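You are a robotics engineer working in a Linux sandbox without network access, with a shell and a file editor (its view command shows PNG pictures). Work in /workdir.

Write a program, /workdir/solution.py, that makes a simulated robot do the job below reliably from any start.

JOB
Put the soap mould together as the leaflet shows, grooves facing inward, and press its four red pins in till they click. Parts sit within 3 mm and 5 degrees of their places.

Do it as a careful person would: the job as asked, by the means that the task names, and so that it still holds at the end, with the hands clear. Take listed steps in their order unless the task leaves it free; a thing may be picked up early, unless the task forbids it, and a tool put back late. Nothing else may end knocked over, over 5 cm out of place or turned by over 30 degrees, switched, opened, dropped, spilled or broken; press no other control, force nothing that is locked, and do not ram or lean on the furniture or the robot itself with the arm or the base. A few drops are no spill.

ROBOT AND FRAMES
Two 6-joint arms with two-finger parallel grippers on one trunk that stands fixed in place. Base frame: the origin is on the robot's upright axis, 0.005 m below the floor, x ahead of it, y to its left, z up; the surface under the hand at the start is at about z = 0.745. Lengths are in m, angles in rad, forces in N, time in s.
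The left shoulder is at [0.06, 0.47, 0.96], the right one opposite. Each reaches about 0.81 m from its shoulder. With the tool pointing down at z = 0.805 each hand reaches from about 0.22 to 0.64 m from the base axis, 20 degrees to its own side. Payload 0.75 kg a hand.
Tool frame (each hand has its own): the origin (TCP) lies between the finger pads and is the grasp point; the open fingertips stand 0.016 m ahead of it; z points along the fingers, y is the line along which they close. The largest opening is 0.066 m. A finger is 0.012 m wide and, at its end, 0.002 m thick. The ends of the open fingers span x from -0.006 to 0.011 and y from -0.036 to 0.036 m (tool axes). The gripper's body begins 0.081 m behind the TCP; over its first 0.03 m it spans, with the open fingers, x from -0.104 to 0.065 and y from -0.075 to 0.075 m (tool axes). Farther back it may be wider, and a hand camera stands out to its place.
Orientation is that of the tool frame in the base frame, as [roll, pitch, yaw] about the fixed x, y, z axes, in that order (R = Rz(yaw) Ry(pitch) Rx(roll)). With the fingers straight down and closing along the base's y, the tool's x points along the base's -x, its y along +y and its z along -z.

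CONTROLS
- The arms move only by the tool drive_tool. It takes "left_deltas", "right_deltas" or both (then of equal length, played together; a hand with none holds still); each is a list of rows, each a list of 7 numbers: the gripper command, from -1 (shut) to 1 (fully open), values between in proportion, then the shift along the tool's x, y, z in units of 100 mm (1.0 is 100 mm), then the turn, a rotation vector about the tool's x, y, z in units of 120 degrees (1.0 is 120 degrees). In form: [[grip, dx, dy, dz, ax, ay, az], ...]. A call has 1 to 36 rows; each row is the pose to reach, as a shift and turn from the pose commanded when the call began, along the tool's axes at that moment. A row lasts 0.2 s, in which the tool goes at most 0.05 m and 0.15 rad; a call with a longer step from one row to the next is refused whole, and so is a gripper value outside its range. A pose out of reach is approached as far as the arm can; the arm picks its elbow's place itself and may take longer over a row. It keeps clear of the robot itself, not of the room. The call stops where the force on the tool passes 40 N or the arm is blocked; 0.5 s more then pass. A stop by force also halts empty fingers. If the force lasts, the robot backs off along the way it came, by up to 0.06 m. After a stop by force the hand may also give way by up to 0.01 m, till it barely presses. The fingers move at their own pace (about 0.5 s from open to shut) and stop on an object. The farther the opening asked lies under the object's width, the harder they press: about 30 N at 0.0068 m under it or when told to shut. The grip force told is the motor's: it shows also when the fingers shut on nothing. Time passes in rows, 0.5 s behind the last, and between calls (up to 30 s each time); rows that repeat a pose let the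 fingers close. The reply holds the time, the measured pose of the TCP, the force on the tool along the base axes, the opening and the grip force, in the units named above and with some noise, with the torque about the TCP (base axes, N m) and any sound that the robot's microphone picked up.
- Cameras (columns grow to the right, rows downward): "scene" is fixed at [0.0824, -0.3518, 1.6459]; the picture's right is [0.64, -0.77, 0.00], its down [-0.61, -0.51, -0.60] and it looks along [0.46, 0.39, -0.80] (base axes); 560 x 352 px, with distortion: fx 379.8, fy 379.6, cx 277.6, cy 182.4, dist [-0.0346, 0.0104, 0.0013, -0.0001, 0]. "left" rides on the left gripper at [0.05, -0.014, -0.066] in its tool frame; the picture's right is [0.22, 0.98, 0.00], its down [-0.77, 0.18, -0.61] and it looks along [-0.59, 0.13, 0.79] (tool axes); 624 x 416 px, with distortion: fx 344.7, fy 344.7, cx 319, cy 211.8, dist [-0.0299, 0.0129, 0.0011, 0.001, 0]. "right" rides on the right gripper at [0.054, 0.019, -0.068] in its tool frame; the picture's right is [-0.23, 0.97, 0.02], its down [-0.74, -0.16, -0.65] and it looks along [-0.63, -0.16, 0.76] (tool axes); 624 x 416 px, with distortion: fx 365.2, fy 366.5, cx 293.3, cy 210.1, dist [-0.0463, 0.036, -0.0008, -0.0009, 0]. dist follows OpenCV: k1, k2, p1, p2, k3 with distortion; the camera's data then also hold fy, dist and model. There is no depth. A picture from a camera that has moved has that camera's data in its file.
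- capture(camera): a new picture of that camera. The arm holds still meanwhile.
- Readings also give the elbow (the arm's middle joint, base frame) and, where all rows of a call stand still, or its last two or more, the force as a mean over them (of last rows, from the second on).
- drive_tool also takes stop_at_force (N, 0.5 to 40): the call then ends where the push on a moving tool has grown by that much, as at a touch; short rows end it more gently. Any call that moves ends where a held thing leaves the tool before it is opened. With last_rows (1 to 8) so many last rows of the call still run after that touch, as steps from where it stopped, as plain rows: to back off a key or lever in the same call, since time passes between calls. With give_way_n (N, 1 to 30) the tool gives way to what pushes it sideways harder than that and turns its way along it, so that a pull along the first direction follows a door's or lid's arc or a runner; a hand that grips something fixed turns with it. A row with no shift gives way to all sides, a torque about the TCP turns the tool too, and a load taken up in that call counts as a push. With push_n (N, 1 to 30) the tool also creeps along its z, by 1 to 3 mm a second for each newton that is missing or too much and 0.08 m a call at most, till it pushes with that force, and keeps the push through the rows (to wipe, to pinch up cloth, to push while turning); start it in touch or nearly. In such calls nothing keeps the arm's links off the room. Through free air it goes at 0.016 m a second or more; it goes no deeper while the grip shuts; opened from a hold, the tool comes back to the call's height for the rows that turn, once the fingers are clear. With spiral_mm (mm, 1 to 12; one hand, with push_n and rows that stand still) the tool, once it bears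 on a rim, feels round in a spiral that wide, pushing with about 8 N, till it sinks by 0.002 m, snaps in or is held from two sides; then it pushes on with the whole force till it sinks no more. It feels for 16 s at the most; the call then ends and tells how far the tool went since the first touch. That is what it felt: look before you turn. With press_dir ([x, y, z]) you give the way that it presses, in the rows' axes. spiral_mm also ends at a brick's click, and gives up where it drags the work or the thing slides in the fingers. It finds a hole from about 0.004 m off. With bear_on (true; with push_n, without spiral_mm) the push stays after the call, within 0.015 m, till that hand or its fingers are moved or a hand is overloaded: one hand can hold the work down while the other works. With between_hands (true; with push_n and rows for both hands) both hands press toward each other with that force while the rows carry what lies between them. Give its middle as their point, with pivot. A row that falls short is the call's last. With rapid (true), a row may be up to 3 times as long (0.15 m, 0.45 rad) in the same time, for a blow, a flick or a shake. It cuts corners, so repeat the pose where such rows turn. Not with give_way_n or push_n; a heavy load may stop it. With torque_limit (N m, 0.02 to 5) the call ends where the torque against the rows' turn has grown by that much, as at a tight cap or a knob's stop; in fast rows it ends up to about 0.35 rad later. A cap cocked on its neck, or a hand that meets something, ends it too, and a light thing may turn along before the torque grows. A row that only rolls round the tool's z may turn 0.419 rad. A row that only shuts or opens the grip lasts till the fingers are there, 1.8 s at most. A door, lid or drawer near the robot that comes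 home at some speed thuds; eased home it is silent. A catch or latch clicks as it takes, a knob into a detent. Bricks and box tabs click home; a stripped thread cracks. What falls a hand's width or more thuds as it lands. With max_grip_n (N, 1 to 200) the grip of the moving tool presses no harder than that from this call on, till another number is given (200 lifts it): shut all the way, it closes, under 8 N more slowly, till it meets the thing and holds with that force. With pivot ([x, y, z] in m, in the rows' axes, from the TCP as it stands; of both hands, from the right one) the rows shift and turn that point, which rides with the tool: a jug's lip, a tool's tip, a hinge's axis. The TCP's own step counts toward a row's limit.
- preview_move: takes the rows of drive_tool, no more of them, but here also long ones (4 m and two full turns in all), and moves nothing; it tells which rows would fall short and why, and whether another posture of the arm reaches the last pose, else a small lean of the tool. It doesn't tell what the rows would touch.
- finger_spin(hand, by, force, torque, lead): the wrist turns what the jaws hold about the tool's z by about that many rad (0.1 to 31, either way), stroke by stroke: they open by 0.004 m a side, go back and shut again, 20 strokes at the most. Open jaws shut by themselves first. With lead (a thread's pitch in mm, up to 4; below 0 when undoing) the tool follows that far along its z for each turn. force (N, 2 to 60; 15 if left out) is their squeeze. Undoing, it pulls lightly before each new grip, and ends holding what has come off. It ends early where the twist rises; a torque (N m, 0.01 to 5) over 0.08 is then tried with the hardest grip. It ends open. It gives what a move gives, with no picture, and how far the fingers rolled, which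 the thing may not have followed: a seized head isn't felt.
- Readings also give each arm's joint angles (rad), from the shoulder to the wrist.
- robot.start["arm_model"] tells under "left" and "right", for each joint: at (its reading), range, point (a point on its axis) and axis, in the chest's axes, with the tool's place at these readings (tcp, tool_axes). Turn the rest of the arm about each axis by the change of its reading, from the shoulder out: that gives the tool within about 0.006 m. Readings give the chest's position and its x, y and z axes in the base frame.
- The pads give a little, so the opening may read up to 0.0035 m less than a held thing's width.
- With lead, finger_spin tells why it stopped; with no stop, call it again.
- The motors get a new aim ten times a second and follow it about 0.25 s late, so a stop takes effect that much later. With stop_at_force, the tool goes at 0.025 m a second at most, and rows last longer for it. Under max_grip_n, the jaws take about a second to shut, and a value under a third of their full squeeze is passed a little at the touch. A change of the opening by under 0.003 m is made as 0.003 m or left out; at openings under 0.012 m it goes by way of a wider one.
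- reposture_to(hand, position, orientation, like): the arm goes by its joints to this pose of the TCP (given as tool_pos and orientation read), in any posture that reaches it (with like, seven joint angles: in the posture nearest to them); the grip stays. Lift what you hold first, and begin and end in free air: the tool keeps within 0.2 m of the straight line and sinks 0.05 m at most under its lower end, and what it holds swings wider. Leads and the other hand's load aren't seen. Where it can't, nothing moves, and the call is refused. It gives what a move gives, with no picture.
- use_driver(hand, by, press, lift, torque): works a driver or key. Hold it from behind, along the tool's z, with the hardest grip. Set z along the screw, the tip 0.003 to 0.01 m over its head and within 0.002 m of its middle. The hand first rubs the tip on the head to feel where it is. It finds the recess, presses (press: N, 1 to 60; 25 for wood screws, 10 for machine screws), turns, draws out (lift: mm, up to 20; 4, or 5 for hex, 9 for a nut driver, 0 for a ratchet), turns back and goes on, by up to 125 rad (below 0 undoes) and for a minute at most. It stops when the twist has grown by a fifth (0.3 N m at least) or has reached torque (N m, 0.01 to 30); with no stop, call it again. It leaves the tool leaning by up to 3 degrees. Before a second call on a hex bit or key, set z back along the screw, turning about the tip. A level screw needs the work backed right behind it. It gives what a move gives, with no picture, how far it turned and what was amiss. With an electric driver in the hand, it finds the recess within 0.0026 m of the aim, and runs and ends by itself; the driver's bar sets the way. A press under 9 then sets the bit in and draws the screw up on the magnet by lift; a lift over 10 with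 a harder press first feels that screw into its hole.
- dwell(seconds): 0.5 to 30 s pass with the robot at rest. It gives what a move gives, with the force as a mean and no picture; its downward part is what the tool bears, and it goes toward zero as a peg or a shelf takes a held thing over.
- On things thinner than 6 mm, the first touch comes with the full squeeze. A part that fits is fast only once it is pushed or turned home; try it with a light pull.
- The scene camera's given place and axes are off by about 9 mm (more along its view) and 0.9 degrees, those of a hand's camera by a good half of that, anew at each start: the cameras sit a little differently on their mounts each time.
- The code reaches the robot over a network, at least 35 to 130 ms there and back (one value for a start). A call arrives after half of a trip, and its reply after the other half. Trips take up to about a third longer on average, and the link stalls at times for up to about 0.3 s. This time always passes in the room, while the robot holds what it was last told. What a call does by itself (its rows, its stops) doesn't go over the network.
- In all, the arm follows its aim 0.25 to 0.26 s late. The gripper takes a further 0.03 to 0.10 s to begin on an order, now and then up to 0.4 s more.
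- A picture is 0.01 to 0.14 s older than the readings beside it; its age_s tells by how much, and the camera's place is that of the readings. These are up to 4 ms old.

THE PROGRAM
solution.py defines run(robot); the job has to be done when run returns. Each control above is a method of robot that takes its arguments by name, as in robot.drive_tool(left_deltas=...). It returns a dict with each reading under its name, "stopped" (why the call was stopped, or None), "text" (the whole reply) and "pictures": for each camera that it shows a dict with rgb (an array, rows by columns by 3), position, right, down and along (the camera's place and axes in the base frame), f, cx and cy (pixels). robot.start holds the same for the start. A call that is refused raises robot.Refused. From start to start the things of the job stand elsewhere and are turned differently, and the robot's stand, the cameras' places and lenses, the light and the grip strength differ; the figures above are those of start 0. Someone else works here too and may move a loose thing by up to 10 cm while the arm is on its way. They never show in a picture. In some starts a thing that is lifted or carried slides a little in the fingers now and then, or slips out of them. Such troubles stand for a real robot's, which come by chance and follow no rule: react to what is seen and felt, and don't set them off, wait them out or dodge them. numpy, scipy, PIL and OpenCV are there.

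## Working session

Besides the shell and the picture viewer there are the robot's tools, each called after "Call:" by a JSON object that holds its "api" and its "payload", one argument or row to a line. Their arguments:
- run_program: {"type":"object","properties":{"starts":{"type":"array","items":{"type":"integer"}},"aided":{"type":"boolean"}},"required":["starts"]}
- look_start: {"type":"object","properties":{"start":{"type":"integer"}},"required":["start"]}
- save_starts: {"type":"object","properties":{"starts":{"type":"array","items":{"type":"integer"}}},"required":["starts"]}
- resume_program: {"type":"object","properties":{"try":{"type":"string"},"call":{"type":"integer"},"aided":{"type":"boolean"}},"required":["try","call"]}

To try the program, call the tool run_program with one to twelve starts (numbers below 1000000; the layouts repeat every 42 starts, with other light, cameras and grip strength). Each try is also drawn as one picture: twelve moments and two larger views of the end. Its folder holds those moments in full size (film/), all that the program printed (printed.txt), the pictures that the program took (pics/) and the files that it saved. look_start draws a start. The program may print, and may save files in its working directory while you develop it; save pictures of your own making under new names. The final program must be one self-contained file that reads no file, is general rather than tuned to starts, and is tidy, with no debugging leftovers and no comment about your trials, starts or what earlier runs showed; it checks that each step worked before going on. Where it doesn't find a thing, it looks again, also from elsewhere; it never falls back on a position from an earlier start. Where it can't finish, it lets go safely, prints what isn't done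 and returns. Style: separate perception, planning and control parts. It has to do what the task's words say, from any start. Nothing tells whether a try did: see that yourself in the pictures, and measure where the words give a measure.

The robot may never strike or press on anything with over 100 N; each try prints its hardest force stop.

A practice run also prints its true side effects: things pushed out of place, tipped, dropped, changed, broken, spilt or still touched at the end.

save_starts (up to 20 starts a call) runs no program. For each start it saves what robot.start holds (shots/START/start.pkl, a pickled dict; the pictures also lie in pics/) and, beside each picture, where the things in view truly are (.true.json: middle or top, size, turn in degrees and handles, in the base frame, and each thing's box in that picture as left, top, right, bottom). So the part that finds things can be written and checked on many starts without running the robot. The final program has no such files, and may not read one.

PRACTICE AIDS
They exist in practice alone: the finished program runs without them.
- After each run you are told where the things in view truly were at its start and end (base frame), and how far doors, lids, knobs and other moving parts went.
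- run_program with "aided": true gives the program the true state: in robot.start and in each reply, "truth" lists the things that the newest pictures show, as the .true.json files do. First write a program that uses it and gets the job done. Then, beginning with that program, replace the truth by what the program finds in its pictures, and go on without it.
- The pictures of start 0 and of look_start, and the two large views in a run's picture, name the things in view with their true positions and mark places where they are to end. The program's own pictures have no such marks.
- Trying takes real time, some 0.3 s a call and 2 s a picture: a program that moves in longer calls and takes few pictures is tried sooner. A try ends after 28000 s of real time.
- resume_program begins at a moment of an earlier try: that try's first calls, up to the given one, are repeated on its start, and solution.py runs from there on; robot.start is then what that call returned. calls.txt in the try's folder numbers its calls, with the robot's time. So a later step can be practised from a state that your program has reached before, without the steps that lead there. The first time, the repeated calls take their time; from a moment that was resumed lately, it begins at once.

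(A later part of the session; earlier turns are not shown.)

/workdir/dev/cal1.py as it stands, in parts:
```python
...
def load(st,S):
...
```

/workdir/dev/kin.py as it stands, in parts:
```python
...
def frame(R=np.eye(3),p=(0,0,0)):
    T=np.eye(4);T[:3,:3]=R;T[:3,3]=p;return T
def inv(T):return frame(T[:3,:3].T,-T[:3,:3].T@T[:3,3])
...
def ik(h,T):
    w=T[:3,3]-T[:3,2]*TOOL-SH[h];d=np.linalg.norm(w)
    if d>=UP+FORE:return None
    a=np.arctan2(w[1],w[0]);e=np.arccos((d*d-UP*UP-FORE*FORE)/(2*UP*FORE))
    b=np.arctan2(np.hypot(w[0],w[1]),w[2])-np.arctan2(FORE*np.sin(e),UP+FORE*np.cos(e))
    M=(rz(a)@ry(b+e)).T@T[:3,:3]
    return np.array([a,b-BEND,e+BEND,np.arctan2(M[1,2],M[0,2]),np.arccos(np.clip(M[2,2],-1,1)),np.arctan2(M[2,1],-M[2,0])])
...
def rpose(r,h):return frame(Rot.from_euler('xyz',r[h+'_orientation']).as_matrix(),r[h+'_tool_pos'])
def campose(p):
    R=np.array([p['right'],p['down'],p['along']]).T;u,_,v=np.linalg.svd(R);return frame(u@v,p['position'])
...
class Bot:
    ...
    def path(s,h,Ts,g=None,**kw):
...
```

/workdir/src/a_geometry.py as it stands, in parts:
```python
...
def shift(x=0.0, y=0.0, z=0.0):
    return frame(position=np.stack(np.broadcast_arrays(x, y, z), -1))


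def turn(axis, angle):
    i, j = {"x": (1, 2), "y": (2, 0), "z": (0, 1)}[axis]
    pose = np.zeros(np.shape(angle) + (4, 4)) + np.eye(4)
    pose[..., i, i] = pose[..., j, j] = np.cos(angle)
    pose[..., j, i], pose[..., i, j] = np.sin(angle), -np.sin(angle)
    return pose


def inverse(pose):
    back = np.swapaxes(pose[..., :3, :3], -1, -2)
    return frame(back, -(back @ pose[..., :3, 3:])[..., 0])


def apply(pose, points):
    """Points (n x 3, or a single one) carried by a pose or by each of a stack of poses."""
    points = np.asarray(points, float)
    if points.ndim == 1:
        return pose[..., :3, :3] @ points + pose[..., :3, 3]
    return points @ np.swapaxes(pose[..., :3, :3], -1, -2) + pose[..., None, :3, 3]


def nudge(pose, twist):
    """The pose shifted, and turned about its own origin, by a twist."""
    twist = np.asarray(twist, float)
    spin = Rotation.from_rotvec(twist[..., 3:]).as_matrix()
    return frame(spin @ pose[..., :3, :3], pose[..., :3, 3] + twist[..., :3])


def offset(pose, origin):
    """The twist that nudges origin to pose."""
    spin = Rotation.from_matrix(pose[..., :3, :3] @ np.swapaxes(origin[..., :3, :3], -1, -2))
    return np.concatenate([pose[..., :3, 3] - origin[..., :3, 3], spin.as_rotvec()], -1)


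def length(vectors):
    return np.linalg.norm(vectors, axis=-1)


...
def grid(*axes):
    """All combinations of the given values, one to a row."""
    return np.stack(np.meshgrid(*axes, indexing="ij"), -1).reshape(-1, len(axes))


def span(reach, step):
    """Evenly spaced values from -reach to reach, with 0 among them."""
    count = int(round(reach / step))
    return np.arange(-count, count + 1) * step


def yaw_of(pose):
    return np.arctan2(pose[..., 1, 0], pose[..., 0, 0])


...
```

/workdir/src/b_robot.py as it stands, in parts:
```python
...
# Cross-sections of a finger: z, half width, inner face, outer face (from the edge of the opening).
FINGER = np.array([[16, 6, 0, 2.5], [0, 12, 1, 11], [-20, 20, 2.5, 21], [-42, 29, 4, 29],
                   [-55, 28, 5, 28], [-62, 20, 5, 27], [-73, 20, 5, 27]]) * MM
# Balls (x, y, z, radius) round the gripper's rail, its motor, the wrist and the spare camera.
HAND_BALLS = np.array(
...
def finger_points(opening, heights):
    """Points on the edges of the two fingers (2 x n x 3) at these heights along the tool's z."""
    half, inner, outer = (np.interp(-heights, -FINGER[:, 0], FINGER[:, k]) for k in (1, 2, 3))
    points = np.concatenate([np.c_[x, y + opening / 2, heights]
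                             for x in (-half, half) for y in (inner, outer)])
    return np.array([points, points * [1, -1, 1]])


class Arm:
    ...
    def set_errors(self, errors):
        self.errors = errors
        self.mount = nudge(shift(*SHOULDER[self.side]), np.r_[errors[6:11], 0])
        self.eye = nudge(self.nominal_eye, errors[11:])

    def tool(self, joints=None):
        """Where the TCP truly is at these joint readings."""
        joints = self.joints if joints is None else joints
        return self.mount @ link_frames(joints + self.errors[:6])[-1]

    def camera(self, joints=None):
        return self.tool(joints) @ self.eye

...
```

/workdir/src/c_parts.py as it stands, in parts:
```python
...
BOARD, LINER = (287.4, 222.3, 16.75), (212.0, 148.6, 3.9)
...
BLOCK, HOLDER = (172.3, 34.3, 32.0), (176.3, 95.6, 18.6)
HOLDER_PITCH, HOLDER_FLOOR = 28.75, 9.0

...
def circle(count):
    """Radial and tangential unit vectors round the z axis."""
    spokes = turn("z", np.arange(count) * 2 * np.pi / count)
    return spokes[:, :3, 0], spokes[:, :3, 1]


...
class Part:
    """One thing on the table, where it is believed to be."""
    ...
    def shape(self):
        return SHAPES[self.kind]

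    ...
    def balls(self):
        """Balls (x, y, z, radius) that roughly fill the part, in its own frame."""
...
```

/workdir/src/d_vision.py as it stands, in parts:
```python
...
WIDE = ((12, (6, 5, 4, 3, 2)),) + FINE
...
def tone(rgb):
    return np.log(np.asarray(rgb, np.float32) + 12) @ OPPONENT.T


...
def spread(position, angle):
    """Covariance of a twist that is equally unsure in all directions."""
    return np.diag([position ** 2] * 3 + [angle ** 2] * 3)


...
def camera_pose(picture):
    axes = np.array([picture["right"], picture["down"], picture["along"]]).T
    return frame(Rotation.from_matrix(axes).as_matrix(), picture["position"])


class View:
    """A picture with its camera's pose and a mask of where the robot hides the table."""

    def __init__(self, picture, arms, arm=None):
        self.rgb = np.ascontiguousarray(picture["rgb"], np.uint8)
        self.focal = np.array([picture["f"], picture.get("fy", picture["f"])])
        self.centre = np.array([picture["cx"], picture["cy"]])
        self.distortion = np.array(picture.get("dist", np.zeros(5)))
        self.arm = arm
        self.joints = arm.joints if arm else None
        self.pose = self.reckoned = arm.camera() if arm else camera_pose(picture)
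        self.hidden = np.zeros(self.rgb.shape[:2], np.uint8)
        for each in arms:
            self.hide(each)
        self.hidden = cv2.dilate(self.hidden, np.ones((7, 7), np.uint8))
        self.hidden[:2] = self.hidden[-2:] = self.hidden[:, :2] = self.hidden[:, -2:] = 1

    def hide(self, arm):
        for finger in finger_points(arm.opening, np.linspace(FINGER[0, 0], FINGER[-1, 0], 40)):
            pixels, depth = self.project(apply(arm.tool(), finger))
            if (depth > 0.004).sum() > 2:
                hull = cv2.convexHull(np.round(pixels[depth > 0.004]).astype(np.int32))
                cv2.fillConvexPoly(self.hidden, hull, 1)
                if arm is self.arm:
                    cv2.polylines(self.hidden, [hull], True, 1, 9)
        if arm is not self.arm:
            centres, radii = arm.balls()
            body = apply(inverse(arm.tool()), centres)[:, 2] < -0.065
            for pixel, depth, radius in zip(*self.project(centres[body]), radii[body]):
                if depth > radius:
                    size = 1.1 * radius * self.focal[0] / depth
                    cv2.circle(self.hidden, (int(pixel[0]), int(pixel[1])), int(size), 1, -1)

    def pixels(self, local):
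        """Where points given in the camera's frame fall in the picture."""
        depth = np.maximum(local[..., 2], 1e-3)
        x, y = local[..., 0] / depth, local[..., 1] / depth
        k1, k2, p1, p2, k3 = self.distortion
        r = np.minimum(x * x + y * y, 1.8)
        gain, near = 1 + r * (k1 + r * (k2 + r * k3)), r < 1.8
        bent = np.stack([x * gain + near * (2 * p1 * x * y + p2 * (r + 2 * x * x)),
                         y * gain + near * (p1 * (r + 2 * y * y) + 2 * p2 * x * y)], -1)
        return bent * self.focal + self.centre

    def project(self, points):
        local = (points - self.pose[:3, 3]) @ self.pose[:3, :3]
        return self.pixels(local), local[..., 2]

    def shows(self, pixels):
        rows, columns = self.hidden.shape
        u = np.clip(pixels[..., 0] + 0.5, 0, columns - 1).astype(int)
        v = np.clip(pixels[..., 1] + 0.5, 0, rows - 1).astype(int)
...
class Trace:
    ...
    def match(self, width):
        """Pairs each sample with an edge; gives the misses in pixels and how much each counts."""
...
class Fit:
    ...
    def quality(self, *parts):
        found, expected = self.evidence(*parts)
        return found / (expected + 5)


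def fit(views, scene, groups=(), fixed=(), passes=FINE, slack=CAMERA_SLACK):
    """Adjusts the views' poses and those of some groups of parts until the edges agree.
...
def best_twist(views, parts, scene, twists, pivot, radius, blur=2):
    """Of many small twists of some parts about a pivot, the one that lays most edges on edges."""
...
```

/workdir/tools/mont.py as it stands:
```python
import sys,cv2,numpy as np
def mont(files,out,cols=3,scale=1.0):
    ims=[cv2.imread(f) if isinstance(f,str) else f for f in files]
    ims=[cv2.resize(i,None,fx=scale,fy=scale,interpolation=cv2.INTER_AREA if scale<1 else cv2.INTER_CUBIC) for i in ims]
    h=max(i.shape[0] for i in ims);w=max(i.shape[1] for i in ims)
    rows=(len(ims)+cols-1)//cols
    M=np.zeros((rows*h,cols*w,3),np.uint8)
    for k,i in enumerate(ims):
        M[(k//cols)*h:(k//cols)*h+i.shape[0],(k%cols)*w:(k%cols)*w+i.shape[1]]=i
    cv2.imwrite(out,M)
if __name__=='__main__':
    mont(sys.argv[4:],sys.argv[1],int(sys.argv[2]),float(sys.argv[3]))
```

```bash
cd /workdir; export OPENBLAS_NUM_THREADS=1; python - <<'E'
import pickle,numpy as np,sys
sys.path[:0]=['dev'];from kin import *
np.set_printoptions(linewidth=200,suppress=True,precision=2)
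L=pickle.load(open('runs/004_start0/log.pkl','rb'))
for h in SH:
    Q=np.array([ik(h,rpose(l['r'],h)) for l in L['log'] if l['h']==h]);J=np.array([np.array(l['r'][h+'_joint angles'])[[0,1,3,4,5,6]]*([-1,1,1,-1,1,-1] if h=='left' else 1) for l in L['log'] if l['h']==h])
    print(np.median(Q-J,0)*1e3,1.48*np.median(abs(Q-J),0)*1e3)
    st=2*np.pi/4096
    print(abs(np.exp(2j*np.pi*Q/st).mean(0)),abs(np.exp(2j*np.pi*J/st).mean(0)),np.angle(np.exp(2j*np.pi*J/st).mean(0)))
    # standing arm
    o='left' if h=='right' else 'right'
    S=[l['r'] for l in L['log'] if l['h']==h][5:15]
    print(np.array([r[o+'_joint angles'] for r in S])*1e3)
    print(np.array([np.r_[r[o+'_tool_pos'],r[o+'_orientation']] for r in S])*1e3)
    P=[s for s in L['shots'] if s['cam']==h][:30]
    Qc=np.array([ik(h,campose(s['pic'])@inv(L['eye'][h])) for s in P]);Jc=np.array([np.array(s['r'][h+'_joint angles'])[[0,1,3,4,5,6]]*([-1,1,1,-1,1,-1] if h=='left' else 1) for s in P])
    print('cam',(Qc-Jc).std(0)*1e3,abs(np.exp(2j*np.pi*Qc/st).mean(0)),P[0]['pic']['position'],P[0]['pic']['right'])
E
```

```text
[-0.08 -0.07  0.    0.06 -0.22 -0.82] [0.86 0.8  1.08 1.28 1.3  1.62]
[0.11 0.28 0.2  0.11 0.13 0.18] [0.18 0.14 0.19 0.09 0.13 0.06] [ 2.01 -0.67 -2.3  -2.38  1.37 -3.04]
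[[  -5. -250.    0. 2110.   14. 1286.  -10.]
 [  -5. -250.    0. 2110.   14. 1286.  -10.]
 [  -5. -250.    0. 2110.   14. 1286.  -10.]
 [  -5. -250.    0. 2110.   16. 1286.  -10.]
 [  -5. -250.    0. 2110.   16. 1286.  -10.]
 [  -5. -250.    0. 2110.   16. 1286.  -10.]
 [  -7. -250.    0. 2110.   16. 1286.  -10.]
 [  -7. -250.    0. 2110.   16. 1286.  -10.]
 [  -7. -250.    0. 2110.   16. 1286.  -10.]
 [  -7. -250.    0. 2110.   16. 1286.  -10.]]
[[ 330.5 -468.7  980.  3128.    -5.  3140. ]
 [ 330.5 -468.7  980.  3128.    -5.  3140. ]
 [ 330.5 -468.7  980.  3128.    -5.  3140. ]
 [ 330.5 -468.7  980.  3128.    -5.  3140. ]
 [ 330.5 -468.7  980.  3128.    -5.  3140. ]
 [ 330.5 -468.7  980.  3128.    -5.  3140. ]
 [ 330.5 -468.7  980.  3128.    -5.  3140. ]
 [ 330.5 -468.7  980.  3128.    -5.  3140. ]
 [ 330.5 -468.7  980.  3128.    -5.  3140. ]
 [ 330.5 -468.7  980.  3128.    -5.  3140. ]]
cam [0.75 0.91 1.62 1.34 2.15 1.11] [0.2  0.03 0.18 0.21 0.24 0.11] [0.58 0.27 0.95] [-0.91 -0.26  0.31]
[-0.04  0.12 -0.05  0.3   0.04  0.43] [0.74 0.87 1.68 1.2  1.82 1.68]
[0.2  0.11 0.12 0.19 0.11 0.05] [0.14 0.09 0.1  0.06 0.18 0.17] [-0.61 -0.45 -1.12  1.24  0.89 -1.02]
[[  -5. -250.    0. 2115.   21. 1281.  -10.]
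 [  -5. -250.    0. 2115.   21. 1281.  -10.]
 [  -5. -250.    0. 2115.   21. 1281.  -10.]
 [  -5. -250.    0. 2115.   21. 1281.  -10.]
 [  -5. -250.    0. 2115.   21. 1281.  -12.]
 [  -5. -250.    0. 2115.   21. 1281.  -12.]
 [  -5. -250.    0. 2115.   21. 1281.  -12.]
 [  -5. -250.    0. 2115.   21. 1281.  -12.]
 [  -5. -250.    0. 2115.   21. 1281.  -12.]
 [  -5. -250.    0. 2115.   21. 1281.  -12.]]
[[  329.9   467.6   978.5 -3122.     -5.   3141. ]
 [  329.9   467.6   978.5 -3122.     -5.   3141. ]
 [  329.9   467.6   978.5 -3122.     -5.   3141. ]
 [  329.9   467.6   978.5 -3122.     -5.   3141. ]
 [  329.9   467.6   978.5 -3122.     -5.   3141. ]
 [  329.9   467.7   978.5 -3122.     -5.  -3140. ]
 [  329.8   467.7   978.5 -3122.     -5.  -3140. ]
 [  329.8   467.7   978.5 -3122.     -5.  -3140. ]
 [  329.8   467.6   978.5 -3122.     -5.  -3140. ]
 [  329.8   467.7   978.5 -3122.     -5.  -3140. ]]
cam [0.72 1.35 2.51 1.47 2.06 1.52] [0.06 0.14 0.13 0.09 0.21 0.1 ] [ 0.51 -0.19  1.01] [ 0.13 -0.98  0.12]
```

```bash
cd /workdir; python - <<'E'
import re
p='src/d_vision.py';s=open(p).read()
old=s[s.index("    def hide(self, arm):"):s.index("        if arm is not self.arm:")]
new='''    def hide(self, arm):
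        heights = np.linspace(FINGER[0, 0], FINGER[-1, 0], 16)
        for finger in finger_points(arm.opening, heights):
            pixels, depth = self.project(apply(arm.tool(), finger).reshape(4, -1, 3))
            for k in range(len(heights) - 1):
                corners = pixels[:, k:k + 2][depth[:, k:k + 2] > 0.004]
                if len(corners) > 2:
                    hull = cv2.convexHull(np.round(corners).astype(np.int32))
                    cv2.fillConvexPoly(self.hidden, hull, 1)
                    cv2.polylines(self.hidden, [hull], True, 1, 7 if arm is self.arm else 1)
'''
s=s.replace(old,new)
open(p,'w').write(s)
p='src/b_robot.py';s=open(p).read()
s=s.replace("[0, 12, 1, 11], [-20, 20, 2.5, 21]","[0, 12, 1, 9], [-20, 20, 2.5, 19]")
open(p,'w').write(s)
E
export OPENBLAS_NUM_THREADS=1; python dev/t_mask.py
```

```text
[(np.float64(8.9), np.float64(-0.3)), (np.float64(9.0), np.float64(-0.1)), (np.float64(8.8), np.float64(0.1)), (np.float64(8.7), np.float64(0.0)), (np.float64(8.3), np.float64(-0.0)), (np.float64(7.6), np.float64(-0.8))]
[(np.float64(8.7), np.float64(0.3)), (np.float64(8.8), np.float64(-0.2)), (np.float64(8.6), np.float64(0.2)), (np.float64(8.6), np.float64(0.4)), (np.float64(8.4), np.float64(0.6)), (np.float64(8.1), np.float64(0.5))]
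[(np.float64(9.0), np.float64(-0.3)), (np.float64(9.3), np.float64(-0.1)), (np.float64(8.9), np.float64(0.3)), (np.float64(8.8), np.float64(0.3)), (np.float64(8.6), np.float64(0.3)), (np.float64(7.6), np.float64(-0.6))]
```

View /workdir/tmp/m.png

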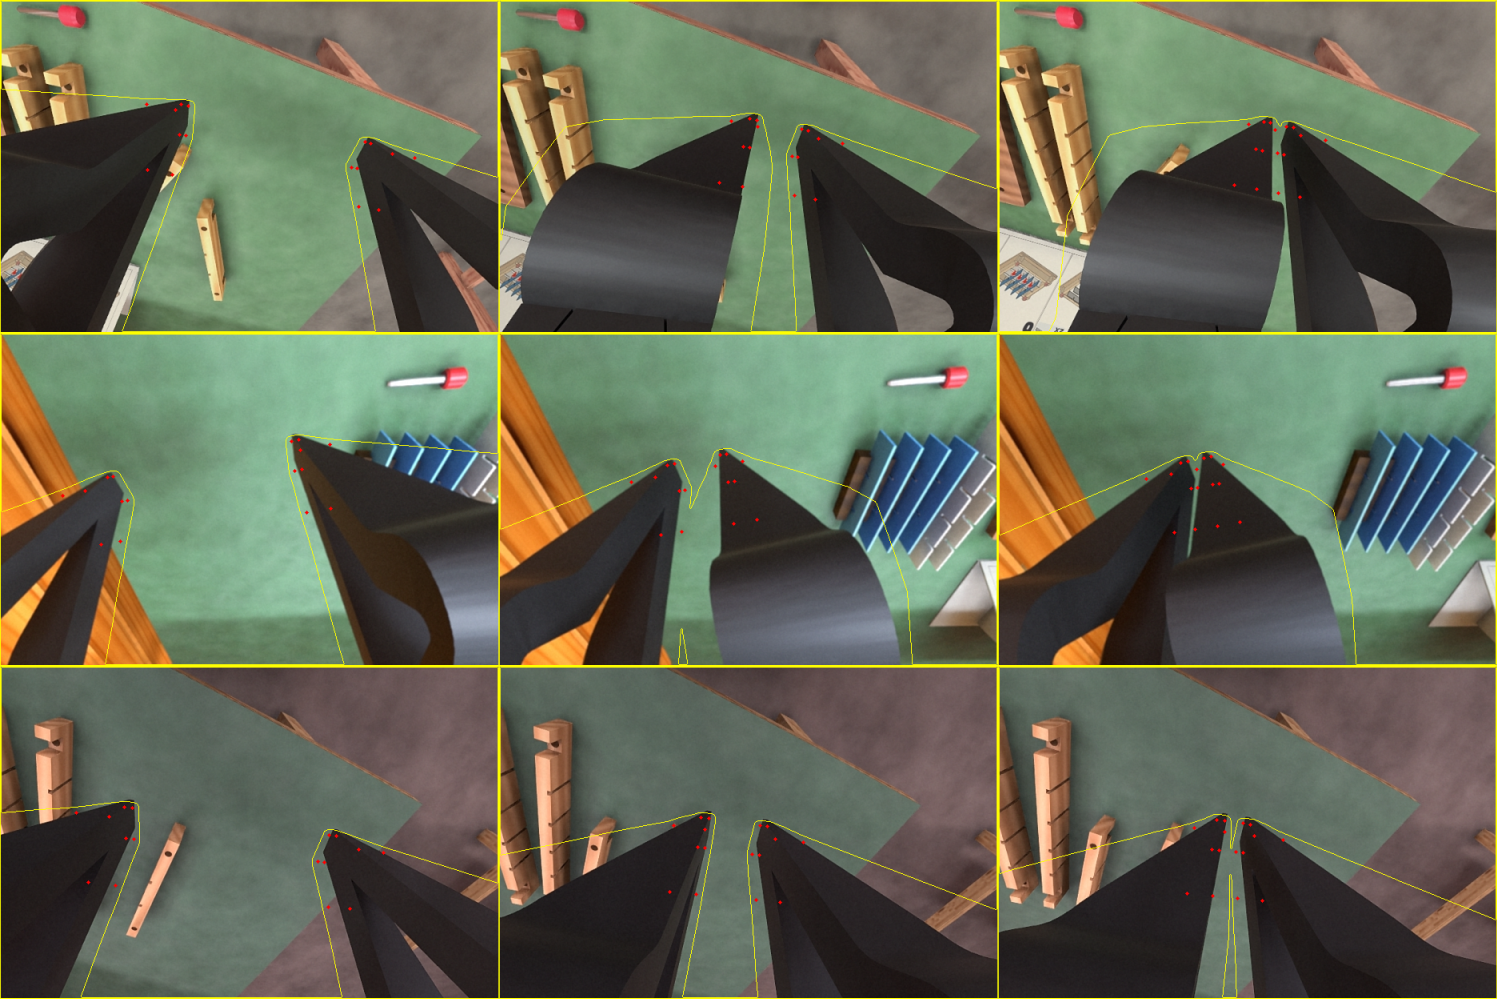

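```bash
cd /workdir; python - <<'E'
p='src/b_robot.py';s=open(p).read()
old=s[s.index("FINGER = np.array("):s.index("# Balls (x, y, z, radius) round the gripper")]
s=s.replace(old,'''FINGER = np.array([[16, 6, 0, 2.2], [0, 12, 1.2, 7.5], [-20, 20, 2.8, 14], [-42, 29, 4.5, 21],
                   [-55, 28, 5.5, 25], [-62, 20, 5.5, 25], [-73, 20, 5.5, 25]]) * MM
''')
open(p,'w').write(s)
E
export OPENBLAS_NUM_THREADS=1; sed -i 's/m.png.,3,.8/m.png'"'"',3,.6/' dev/t_mask.py; python dev/t_mask.py >/dev/null
```

```text
(no output)
```

View /workdir/tmp/m.png

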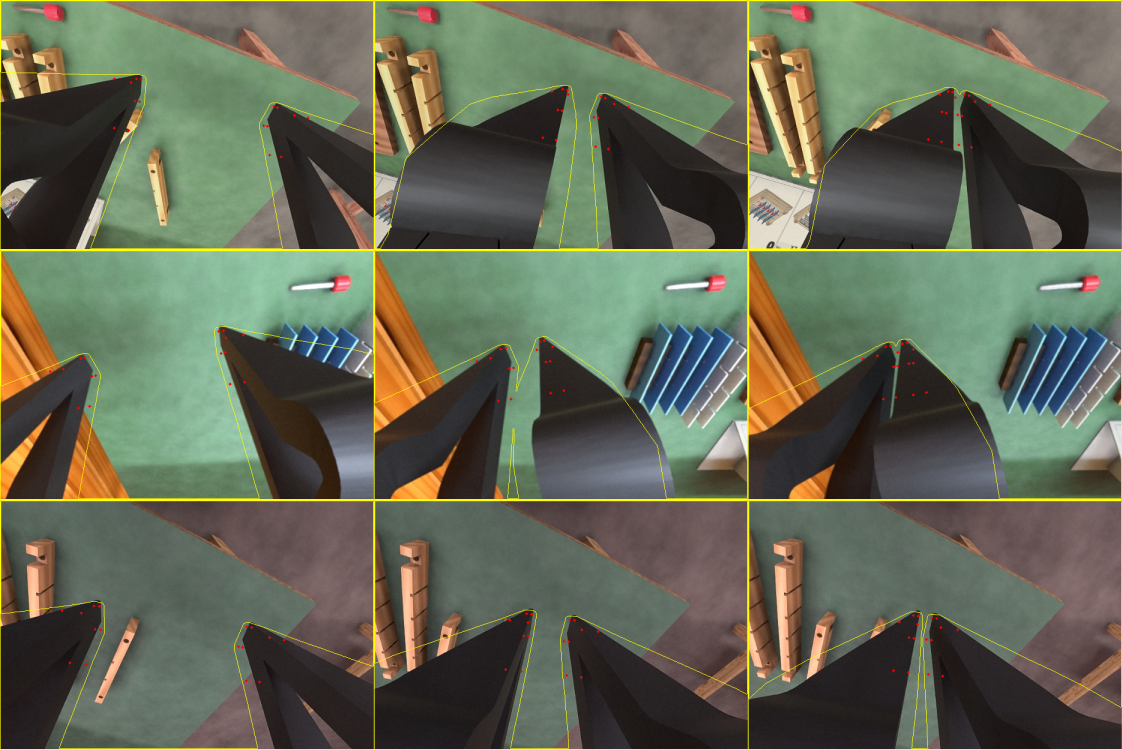

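```bash
cd /workdir; sed -i 's/HOLDER_PITCH, HOLDER_FLOOR = 28.75, 9.0/HOLDER_PITCH, HOLDER_FLOOR = 28.75, 8.8/' src/c_parts.py
cat > src/e_finding.py <<'E'
# ==================================================================================================
# Perception: finding things on the table, and calibrating the arms
# ==================================================================================================

WORKSPACE = np.array([[0.16, -0.72], [0.86, 0.72]])  # the part of the table that the arms can reach


class TopView:
    """A level plane laid out as a grid, with x along its rows."""

    def __init__(self, height, step, area=WORKSPACE):
        self.height, self.step, self.corner = height, step, area[0]
        xs, ys = (np.arange(low, high, step) for low, high in area.T)
        self.points = grid(xs, ys, [height]).reshape(len(xs), len(ys), 3).swapaxes(0, 1)

    def layers(self, views, image_of):
        """Each view's image laid on the plane, and where it shows the plane at all."""
        for view in views:
            pixels = view.project(self.points)[0].astype(np.float32)
            yield cv2.remap(image_of(view), pixels, None, cv2.INTER_LINEAR), view.shows(pixels)

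    def blend(self, views, image_of, doubt=1e-3):
        total, count = 0, doubt
        for layer, shows in self.layers(views, image_of):
            shows = shows.reshape(shows.shape + (1,) * (layer.ndim - 2))
            total, count = total + layer * shows, count + shows
        return (total / count).astype(np.float32)

    def scan(self, layer, template, yaws, count=1, spacing=0.01):
        """The best (score, pose) pairs for a template, which scores means of the layer over boxes."""
        rows, columns = layer.shape[:2]
        finds = []
        for yaw in yaws:
            spin = turn("z", -yaw)[:2, :2]
            corners = grid((0, columns), (0, rows)) @ spin.T
            start, size = corners.min(0), np.ptp(corners, axis=0).astype(int)
            turned = cv2.warpAffine(layer, np.c_[spin, -start], tuple(size))

            def mean(size_x, size_y, x=0.0, y=0.0):
                box = tuple(int(side / self.step / 2) * 2 + 1 for side in (size_x, size_y))
                return np.roll(cv2.blur(turned, box), (-round(y / self.step), -round(x / self.step)), (0, 1))

            score = template(mean)
            for _ in range(min(count, 6)):
                _, best, _, (u, v) = cv2.minMaxLoc(score)
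                x, y = ((u, v) + start) @ spin * self.step + self.corner
                finds.append((best, shift(x, y, self.height) @ turn("z", yaw)))
                along, across = int(0.1 / self.step), int(spacing / self.step)
                score[max(v - across, 0):v + across + 1, max(u - along, 0):u + along] = -np.inf
        kept = []
        for score, pose in sorted(finds, key=lambda find: -find[0]):
            apart = (inverse(other) @ pose for _, other in kept)
            if len(kept) < count and not any(abs(d[0, 3]) < 0.1 and abs(d[1, 3]) < spacing
                                             and abs(d[1, 0]) < 0.25 for d in apart):
                kept.append((score, pose))
        return kept


def find_base(views, table):
    """The base's rough pose: a white rectangle in a wooden border."""
    (board_x, board_y, height), (liner_x, liner_y, _) = np.array([BOARD, LINER]) * MM

    def template(mean):
        inside, scores = mean(0.85 * liner_x, 0.85 * liner_y), []
        for sign in (-1, 1):
            for border in (mean(0.025, liner_y, x=sign * (board_x + liner_x) / 4),
                           mean(liner_x, 0.025, y=sign * (board_y + liner_y) / 4)):
                step = border - inside
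                scores.append(np.minimum(step[..., 1] + step[..., 2], 3 * step[..., 1]))
                scores.append(0.5 - step[..., 0])
        return np.min(scores, 0) + 0.5 * np.mean(scores[::2], 0) - 2 * length(inside[..., 1:])

    top = TopView(table + height, 0.004, WORKSPACE * [1, 0.6])
    layer = top.blend(views, lambda view: tone(view.rgb))
    score, pose = top.scan(layer, template, np.arange(-180, 0, 3) * DEG)[0]
    return (shift(z=-height) @ pose if score > 0.1 else None), score


def sight_base(view, base, reach):
    """Places a camera by the base alone; gives the weights of its twist, or None if it fails."""
    steps = span(reach, 0.008)
    spins = grid(steps, steps, span(0.6 * reach, 0.025))
    twists = np.array([np.r_[0, 0, depth, spin] for depth in span(0.1 * reach, 0.016) for spin in spins])
    twists = (twists.reshape(-1, 3) @ view.pose[:3, :3].T).reshape(-1, 6)
    radius = int(1.3 * reach * view.focal[0])
    view.pose = nudge(view.pose, -best_twist([view], [base], [base], twists, view.pose[:3, 3], radius, 4))
    result = fit([view], [base], fixed=[base], passes=WIDE, slack=(0.01, 0.04))
    view.quality = result.quality()  #DBG
    if result.quality() < 0.45:
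        return None
    covariance = np.linalg.inv(0.1 * result.information + np.eye(6)) + spread(0.25 * MM, 0.001)
    return np.linalg.cholesky(np.linalg.inv(covariance)).T


def adjust_arms(arms, base, sightings):
    """Fits the arms' errors and the base's pose and scale to the sightings; gives their misfits."""
    views, weights = zip(*sightings)
    seen = inverse(base.pose) @ np.array([view.pose for view in views])
    seen[:, :3, 3] /= base.scale
    joints, home, trust = np.array([view.joints for view in views]), base.pose, np.ones((len(views), 1))
    spreads = np.r_[np.tile(ERROR_SPREAD, len(arms)), 0.1, 0.1, 0.1, 0.3, 0.04]

    def misfits(values):
        *errors, x, y, z, yaw, growth = values * spreads
        base.pose, base.scale = nudge(home, (x, y, z, 0, 0, yaw)), 1 + growth
        reckoned = np.empty_like(seen)
        for arm, own in zip(arms, np.reshape(errors, (len(arms), -1))):
            arm.set_errors(own)
            taken = [view.arm is arm for view in views]
            reckoned[taken] = arm.camera(joints[taken])
        measured = base.pose @ frame(seen[:, :3, :3], seen[:, :3, 3] * base.scale)
        return np.einsum("nij,nj->ni", weights, offset(reckoned, measured))

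    values = np.concatenate([arm.errors for arm in arms] + [[0, 0, 0, 0, base.scale - 1]]) / spreads
    for tolerance in (100, 30, 10, 5, 4, 4):
        values = least_squares(lambda v: np.r_[(trust * misfits(v)).ravel(), v], values, max_nfev=4).x
        misfit = length(misfits(values))
        trust = (1 + (misfit[:, None] / tolerance) ** 2) ** -0.5
    return misfit


def calibrate(arms, base, views):
    """Calibrates the arms on pictures of the bare base; gives the views that bear it out."""
    agreeing = []
    for reach in (0.15, 0.05, 0.01):
        for view in views:
            view.reckon()
        sightings = [(view, sight_base(view, base, reach)) for view in views]
        sightings = [(view, weights) for view, weights in sightings if weights is not None]
        if sightings:
            misfit = adjust_arms(arms, base, sightings)
            agreeing = [view for (view, _), miss in zip(sightings, misfit) if miss < 6]
            note("cal", len(views), len(sightings), len(agreeing), np.median(misfit), base.scale)  #DBG
    for view in views:
        view.reckon()
    return agreeing
E
python - <<'E'
p='src/d_vision.py';s=open(p).read()
old=s[s.index("class View:"):s.index("    def pixels(self, local):")]
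new='''class View:
    """A picture with its camera's pose and a mask of where the robot hides the table."""

    def __init__(self, picture, arms, arm=None):
        self.rgb = np.ascontiguousarray(picture["rgb"], np.uint8)
        self.focal = np.array([picture["f"], picture.get("fy", picture["f"])])
        self.centre = np.array([picture["cx"], picture["cy"]])
        self.distortion = np.array(picture.get("dist", np.zeros(5)))
        self.arm, self.reckoned = arm, camera_pose(picture)
        self.postures = {each: (each.joints, each.opening) for each in arms}
        self.reckon()

    @property
    def joints(self):
        return self.postures[self.arm][0]

    def reckon(self):
        """Works out the camera's pose and the mask from the arms' present calibration."""
        self.pose = self.reckoned = self.arm.camera(self.joints) if self.arm else self.reckoned
        self.hidden = np.zeros(self.rgb.shape[:2], np.uint8)
        for arm, posture in self.postures.items():
            self.hide(arm, *posture)
        self.hidden = cv2.dilate(self.hidden, np.ones((7, 7), np.uint8))
        self.hidden[:2] = self.hidden[-2:] = self.hidden[:, :2] = self.hidden[:, -2:] = 1

    def hide(self, arm, joints, opening):
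        tool, heights = arm.tool(joints), np.linspace(FINGER[0, 0], FINGER[-1, 0], 16)
        for finger in finger_points(opening, heights):
            pixels, depth = self.project(apply(tool, finger).reshape(4, -1, 3))
            for k in range(len(heights) - 1):
                corners = pixels[:, k:k + 2][depth[:, k:k + 2] > 0.004]
                if len(corners) > 2:
                    hull = cv2.convexHull(np.round(corners).astype(np.int32))
                    cv2.fillConvexPoly(self.hidden, hull, 1)
                    cv2.polylines(self.hidden, [hull], True, 1, 7 if arm is self.arm else 1)
        if arm is not self.arm:
            centres, radii = arm.balls(joints, opening)
            body = apply(inverse(tool), centres)[:, 2] < -0.065
            for pixel, depth, radius in zip(*self.project(centres[body]), radii[body]):
                if depth > radius:
                    size = 1.1 * radius * self.focal[0] / depth
                    cv2.circle(self.hidden, (int(pixel[0]), int(pixel[1])), int(size), 1, -1)

'''
s=s.replace(old,new)
open(p,'w').write(s)
E
cat > dev/load.py <<'E'
import sys,pickle,glob,time,os;sys.path[:0]=['/workdir/dev','/workdir/tools']
from mont import mont
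for _f in sorted(glob.glob('/workdir/src/[a-z]_*.py')):exec(compile(open(_f).read(),_f,'exec'))
np.set_printoptions(linewidth=200,suppress=True,precision=2)
import harness
from harness import note,draw
harness.G=globals()
E
cat > dev/harness.py <<'E'
import numpy as np,cv2,pickle,os,sys,time,json,glob,traceback,io
G=None;LOG=None;STATE={'call':0,'time':0,'truth':None}
def fmt(x):
    if isinstance(x,(float,np.floating)):return f'{x:.3f}'
    if isinstance(x,np.ndarray):return '['+' '.join(f'{v:.1f}' for v in x.ravel())+']'
    return str(x)
def note(*a):
    s=f"{STATE['call']:4d} {STATE['time']:6.1f} "+' '.join(fmt(x) for x in a)
    if LOG:LOG.write(s+'\n');LOG.flush()
    else:print(s)
def draw(view,parts,scene=None,zoom=1,mask=False):
    im=cv2.resize(view.rgb[:,:,::-1],None,fx=zoom,fy=zoom,interpolation=cv2.INTER_CUBIC).copy()
    for t in G['trace_all']([view],parts,scene or parts,3):
        w=t.match(1.)[1]
        for p,a,b in zip(t.origin,w,t.weight):
            if b>0:cv2.circle(im,(int((p[0]+.5)*zoom*16-8),int((p[1]+.5)*zoom*16-8)),14,(0,255,0) if a>.3*b else(255,0,255),-1,16,4)
    if mask:cv2.drawContours(im,[c*zoom for c in cv2.findContours(view.hidden,cv2.RETR_LIST,1)[0]],-1,(0,255,255))
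    return im
E
cat > dev/t_cal.py <<'E'
from load import *
import kin
def jr(r,h):return np.array(r[h+'_joint angles'])[[0,1,3,4,5,6]]*([-1,1,1,-1,1,-1] if h=='left' else 1)
for st in(0,2,12):
  L=pickle.load(open(f'/workdir/runs/004_start{st}/log.pkl','rb'))
  for wgt,stride in((0,4),(0,1),(.3,1),(1,1)):
    arms={h:Arm(h,L['eye'][h]) for h in SIDES};V=[]
    for s in L['shots']:
        for h in SIDES:arms[h].joints=(1-wgt)*kin.ik(h,kin.rpose(s['r'],h))+wgt*jr(s['r'],h);arms[h].opening=s['r'][h+'_opening']
        if s['tag']=='base' or s['cam']=='scene':V.append(View(s['pic'],arms.values(),arms.get(s['cam'])))
    t=time.time();pose,score=find_base([v for v in V if not v.arm][:1],.745);t1=time.time()
    base=Part('base',pose,1.);W=[v for v in V if v.arm][::stride]
    ok=calibrate(list(arms.values()),base,W)
    print(st,wgt,stride,score,pose[:3,3]*1e3,base.pose[:3,3]*1e3,yaw_of(base.pose)/DEG,t1-t,time.time()-t1)
    for h in SIDES:print('  ',arms[h].errors*1e3)
E
export OPENBLAS_NUM_THREADS=1; python dev/t_cal.py
```

```text
   0    0.0 cal 18 18 18 1.001 1.001
   0    0.0 cal 18 18 18 0.894 1.000
   0    0.0 cal 18 18 18 0.896 1.000
0 0 4 0.7224178314208984 [534.77  16.45 745.  ] [529.45   4.07 744.13] -92.76074985012052 0.31787872314453125 5.985656499862671
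   [  9.1   -4.87   2.8  -50.07  20.32  18.68   1.42   1.36   0.43  -1.74   4.79   0.36  -4.46  -7.51   2.23   3.23   0.6 ]
   [ -2.2   -3.03   3.77  -9.77  23.91 -29.84  -1.42  -1.36  -0.43   1.43   4.38   1.94   5.8   -2.25  -6.83  -0.95  -0.89]
   0    0.0 cal 72 71 70 1.011 1.001
   0    0.0 cal 72 72 72 0.959 1.001
   0    0.0 cal 72 72 72 0.961 1.001
0 0 1 0.7224178314208984 [534.77  16.45 745.  ] [529.93   4.47 743.58] -92.69399201493906 0.23935246467590332 20.66577434539795
   [ 10.78  -6.54   3.54 -50.54  20.57  19.23   1.54   0.88   0.09  -1.04   6.26   0.47  -4.54  -7.73   1.84   2.78   0.61]
   [ -2.59  -5.42   3.28  -9.97  23.64 -30.46  -1.54  -0.88  -0.09  -1.31   6.15   1.88   6.    -1.81  -6.43  -0.92  -0.91]
   0    0.0 cal 72 71 70 0.933 1.001
   0    0.0 cal 72 72 72 0.905 1.000
   0    0.0 cal 72 72 72 0.902 1.000
0 0.3 1 0.7224178314208984 [534.77  16.45 745.  ] [530.07   4.57 743.5 ] -92.70283189175885 0.2592189311981201 20.239198446273804
   [ 11.07  -6.12   3.19 -50.34  20.59  19.45   1.53   0.82  -0.09  -1.27   6.28   0.4   -4.47  -7.68   1.86   2.55   0.61]
   [ -2.68  -5.59   2.9   -9.89  23.53 -30.2   -1.53  -0.82   0.09  -1.85   6.56   1.74   5.97  -1.53  -6.43  -1.04  -0.91]
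   0    0.0 cal 72 71 71 1.662 0.999
   0    0.0 cal 72 72 72 1.638 0.999
   0    0.0 cal 72 72 72 1.636 0.999
0 1 1 0.7224178314208984 [534.77  16.45 745.  ] [530.35   4.77 743.29] -92.72429098889191 0.2457432746887207 19.360393285751343
   [ 11.6   -4.98   2.27 -49.87  20.62  19.78   1.52   0.75  -0.48  -1.76   6.29   0.28  -4.31  -7.59   1.89   1.97   0.61]
   [ -2.85  -5.51   1.97  -9.69  23.29 -29.61  -1.52  -0.75   0.48  -2.81   7.28   1.43   5.92  -0.93  -6.44  -1.34  -0.9 ]
   0    0.0 cal 18 18 18 0.783 1.020
   0    0.0 cal 18 18 18 0.779 1.020
   0    0.0 cal 18 18 18 0.780 1.020
2 0 4 0.8920830488204956 [459.55  82.64 745.  ] [468.24  84.69 745.63] -76.13715948771026 0.23581194877624512 5.425116777420044
   [ -4.35  -0.28  -0.94  24.77 -43.38 -28.18  -0.51  -1.21  -0.24   2.85   2.49   1.64  -5.59  -6.27  -6.14   3.91  -0.35]
   [  1.46   3.25  -1.87  -5.01 -42.96  17.75   0.51   1.21   0.24  -2.26  -1.69   1.78   0.47  -1.3    0.63  -4.53   0.36]
   0    0.0 cal 72 72 71 1.003 1.021
   0    0.0 cal 72 72 72 0.980 1.021
   0    0.0 cal 72 72 72 0.981 1.021
2 0 1 0.8920830488204956 [459.55  82.64 745.  ] [467.84  84.59 745.28] -76.04882307357445 0.19888567924499512 18.762344360351562
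   [ -4.39  -5.62   0.16  24.87 -43.39 -30.    -0.58  -1.28  -0.36   5.44   6.47   1.77  -6.11  -6.32  -7.32   3.07  -0.36]
   [  1.66   5.12  -4.73  -4.37 -41.53  15.85   0.58   1.28   0.36  -3.77  -0.93   2.32   0.46  -2.61   0.47  -4.47   0.33]
   0    0.0 cal 72 72 72 1.017 1.022
   0    0.0 cal 72 72 72 0.974 1.021
   0    0.0 cal 72 72 72 0.974 1.021
2 0.3 1 0.8920830488204956 [459.55  82.64 745.  ] [467.82  84.63 745.23] -76.0417161455268 0.182509183883667 17.799933671951294
   [ -4.52  -4.67  -0.15  24.82 -43.37 -30.43  -0.59  -1.15  -0.39   5.1    5.96   1.81  -6.08  -6.43  -7.36   2.78  -0.37]
   [  1.84   5.28  -4.67  -4.37 -41.72  16.06   0.59   1.15   0.39  -3.75  -1.13   2.29   0.42  -2.53   0.33  -4.73   0.33]
   0    0.0 cal 72 72 71 1.676 1.022
   0    0.0 cal 72 72 72 1.626 1.022
   0    0.0 cal 72 72 72 1.622 1.022
2 1 1 0.8920830488204956 [459.55  82.64 745.  ] [467.9   84.73 745.09] -76.02336680581739 0.19299793243408203 17.0681209564209
   [ -4.67  -2.47  -0.84  24.68 -43.31 -31.38  -0.53  -0.87  -0.5    4.26   4.78   1.89  -6.    -6.69  -7.55   2.12  -0.4 ]
   [  1.95   6.05  -4.94  -4.44 -42.13  16.26   0.53   0.87   0.5   -3.43  -1.45   2.21   0.31  -2.25   0.07  -5.32   0.34]
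   0    0.0 cal 18 18 18 0.775 0.974
   0    0.0 cal 18 18 18 0.819 0.973
   0    0.0 cal 18 18 18 0.801 0.973
12 0 4 1.175392985343933 [432.37 -37.35 745.  ] [426.06 -24.35 738.49] -103.23677732595232 0.18748116493225098 4.806821823120117
   [  9.87  -3.71   7.79 -40.74  -6.59 -28.32   0.44   2.09   0.03   0.14  -0.65  -6.99   5.26   8.05  -2.37  -4.65  -0.77]
   [-7.78 -1.67  3.82 27.7   2.2   8.66 -0.44 -2.09 -0.03  1.31  1.5   0.94  1.31 -4.98 -7.    5.9   0.12]
   0    0.0 cal 72 71 71 0.850 0.973
   0    0.0 cal 72 72 72 0.837 0.972
   0    0.0 cal 72 72 72 0.837 0.972
12 0 1 1.175392985343933 [432.37 -37.35 745.  ] [426.46 -24.46 738.19] -103.19295324096699 0.20733237266540527 18.362243175506592
   [ 10.22  -2.39   7.18 -40.04  -7.4  -29.04   0.32   1.85   0.23   0.03  -0.45  -7.01   5.05   8.28  -2.93  -4.79  -0.77]
   [-8.84 -2.18  3.3  27.05  2.37  7.61 -0.32 -1.85 -0.23  1.4   3.11  1.01  1.22 -4.81 -7.05  5.39  0.11]
   0    0.0 cal 72 71 71 0.832 0.972
   0    0.0 cal 72 72 72 0.771 0.972
   0    0.0 cal 72 72 72 0.772 0.972
12 0.3 1 1.175392985343933 [432.37 -37.35 745.  ] [426.49 -24.6  738.19] -103.23259286989841 0.22775483131408691 18.058014631271362
   [ 10.28  -2.48   6.82 -39.92  -7.32 -28.52   0.3    1.81   0.3    0.11   0.01  -6.98   5.09   8.38  -2.95  -5.05  -0.76]
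   [-8.94 -3.22  4.07 27.04  2.37  8.59 -0.3  -1.81 -0.3   0.93  2.86  0.97  1.28 -4.7  -6.83  5.21  0.12]
   0    0.0 cal 72 72 71 1.309 0.972
   0    0.0 cal 72 72 72 1.338 0.972
   0    0.0 cal 72 72 72 1.340 0.972
12 1 1 1.175392985343933 [432.37 -37.35 745.  ] [426.53 -24.92 738.24] -103.3256824444672 0.19381475448608398 16.34485626220703
   [ 10.37  -2.37   5.88 -39.62  -7.13 -27.33   0.23   1.74   0.5    0.1    0.97  -6.92   5.2    8.55  -3.01  -5.61  -0.74]
   [-9.03 -5.44  5.75 27.01  2.49 11.02 -0.23 -1.74 -0.5  -0.09  2.14  0.88  1.44 -4.54 -6.35  4.78  0.16]
```

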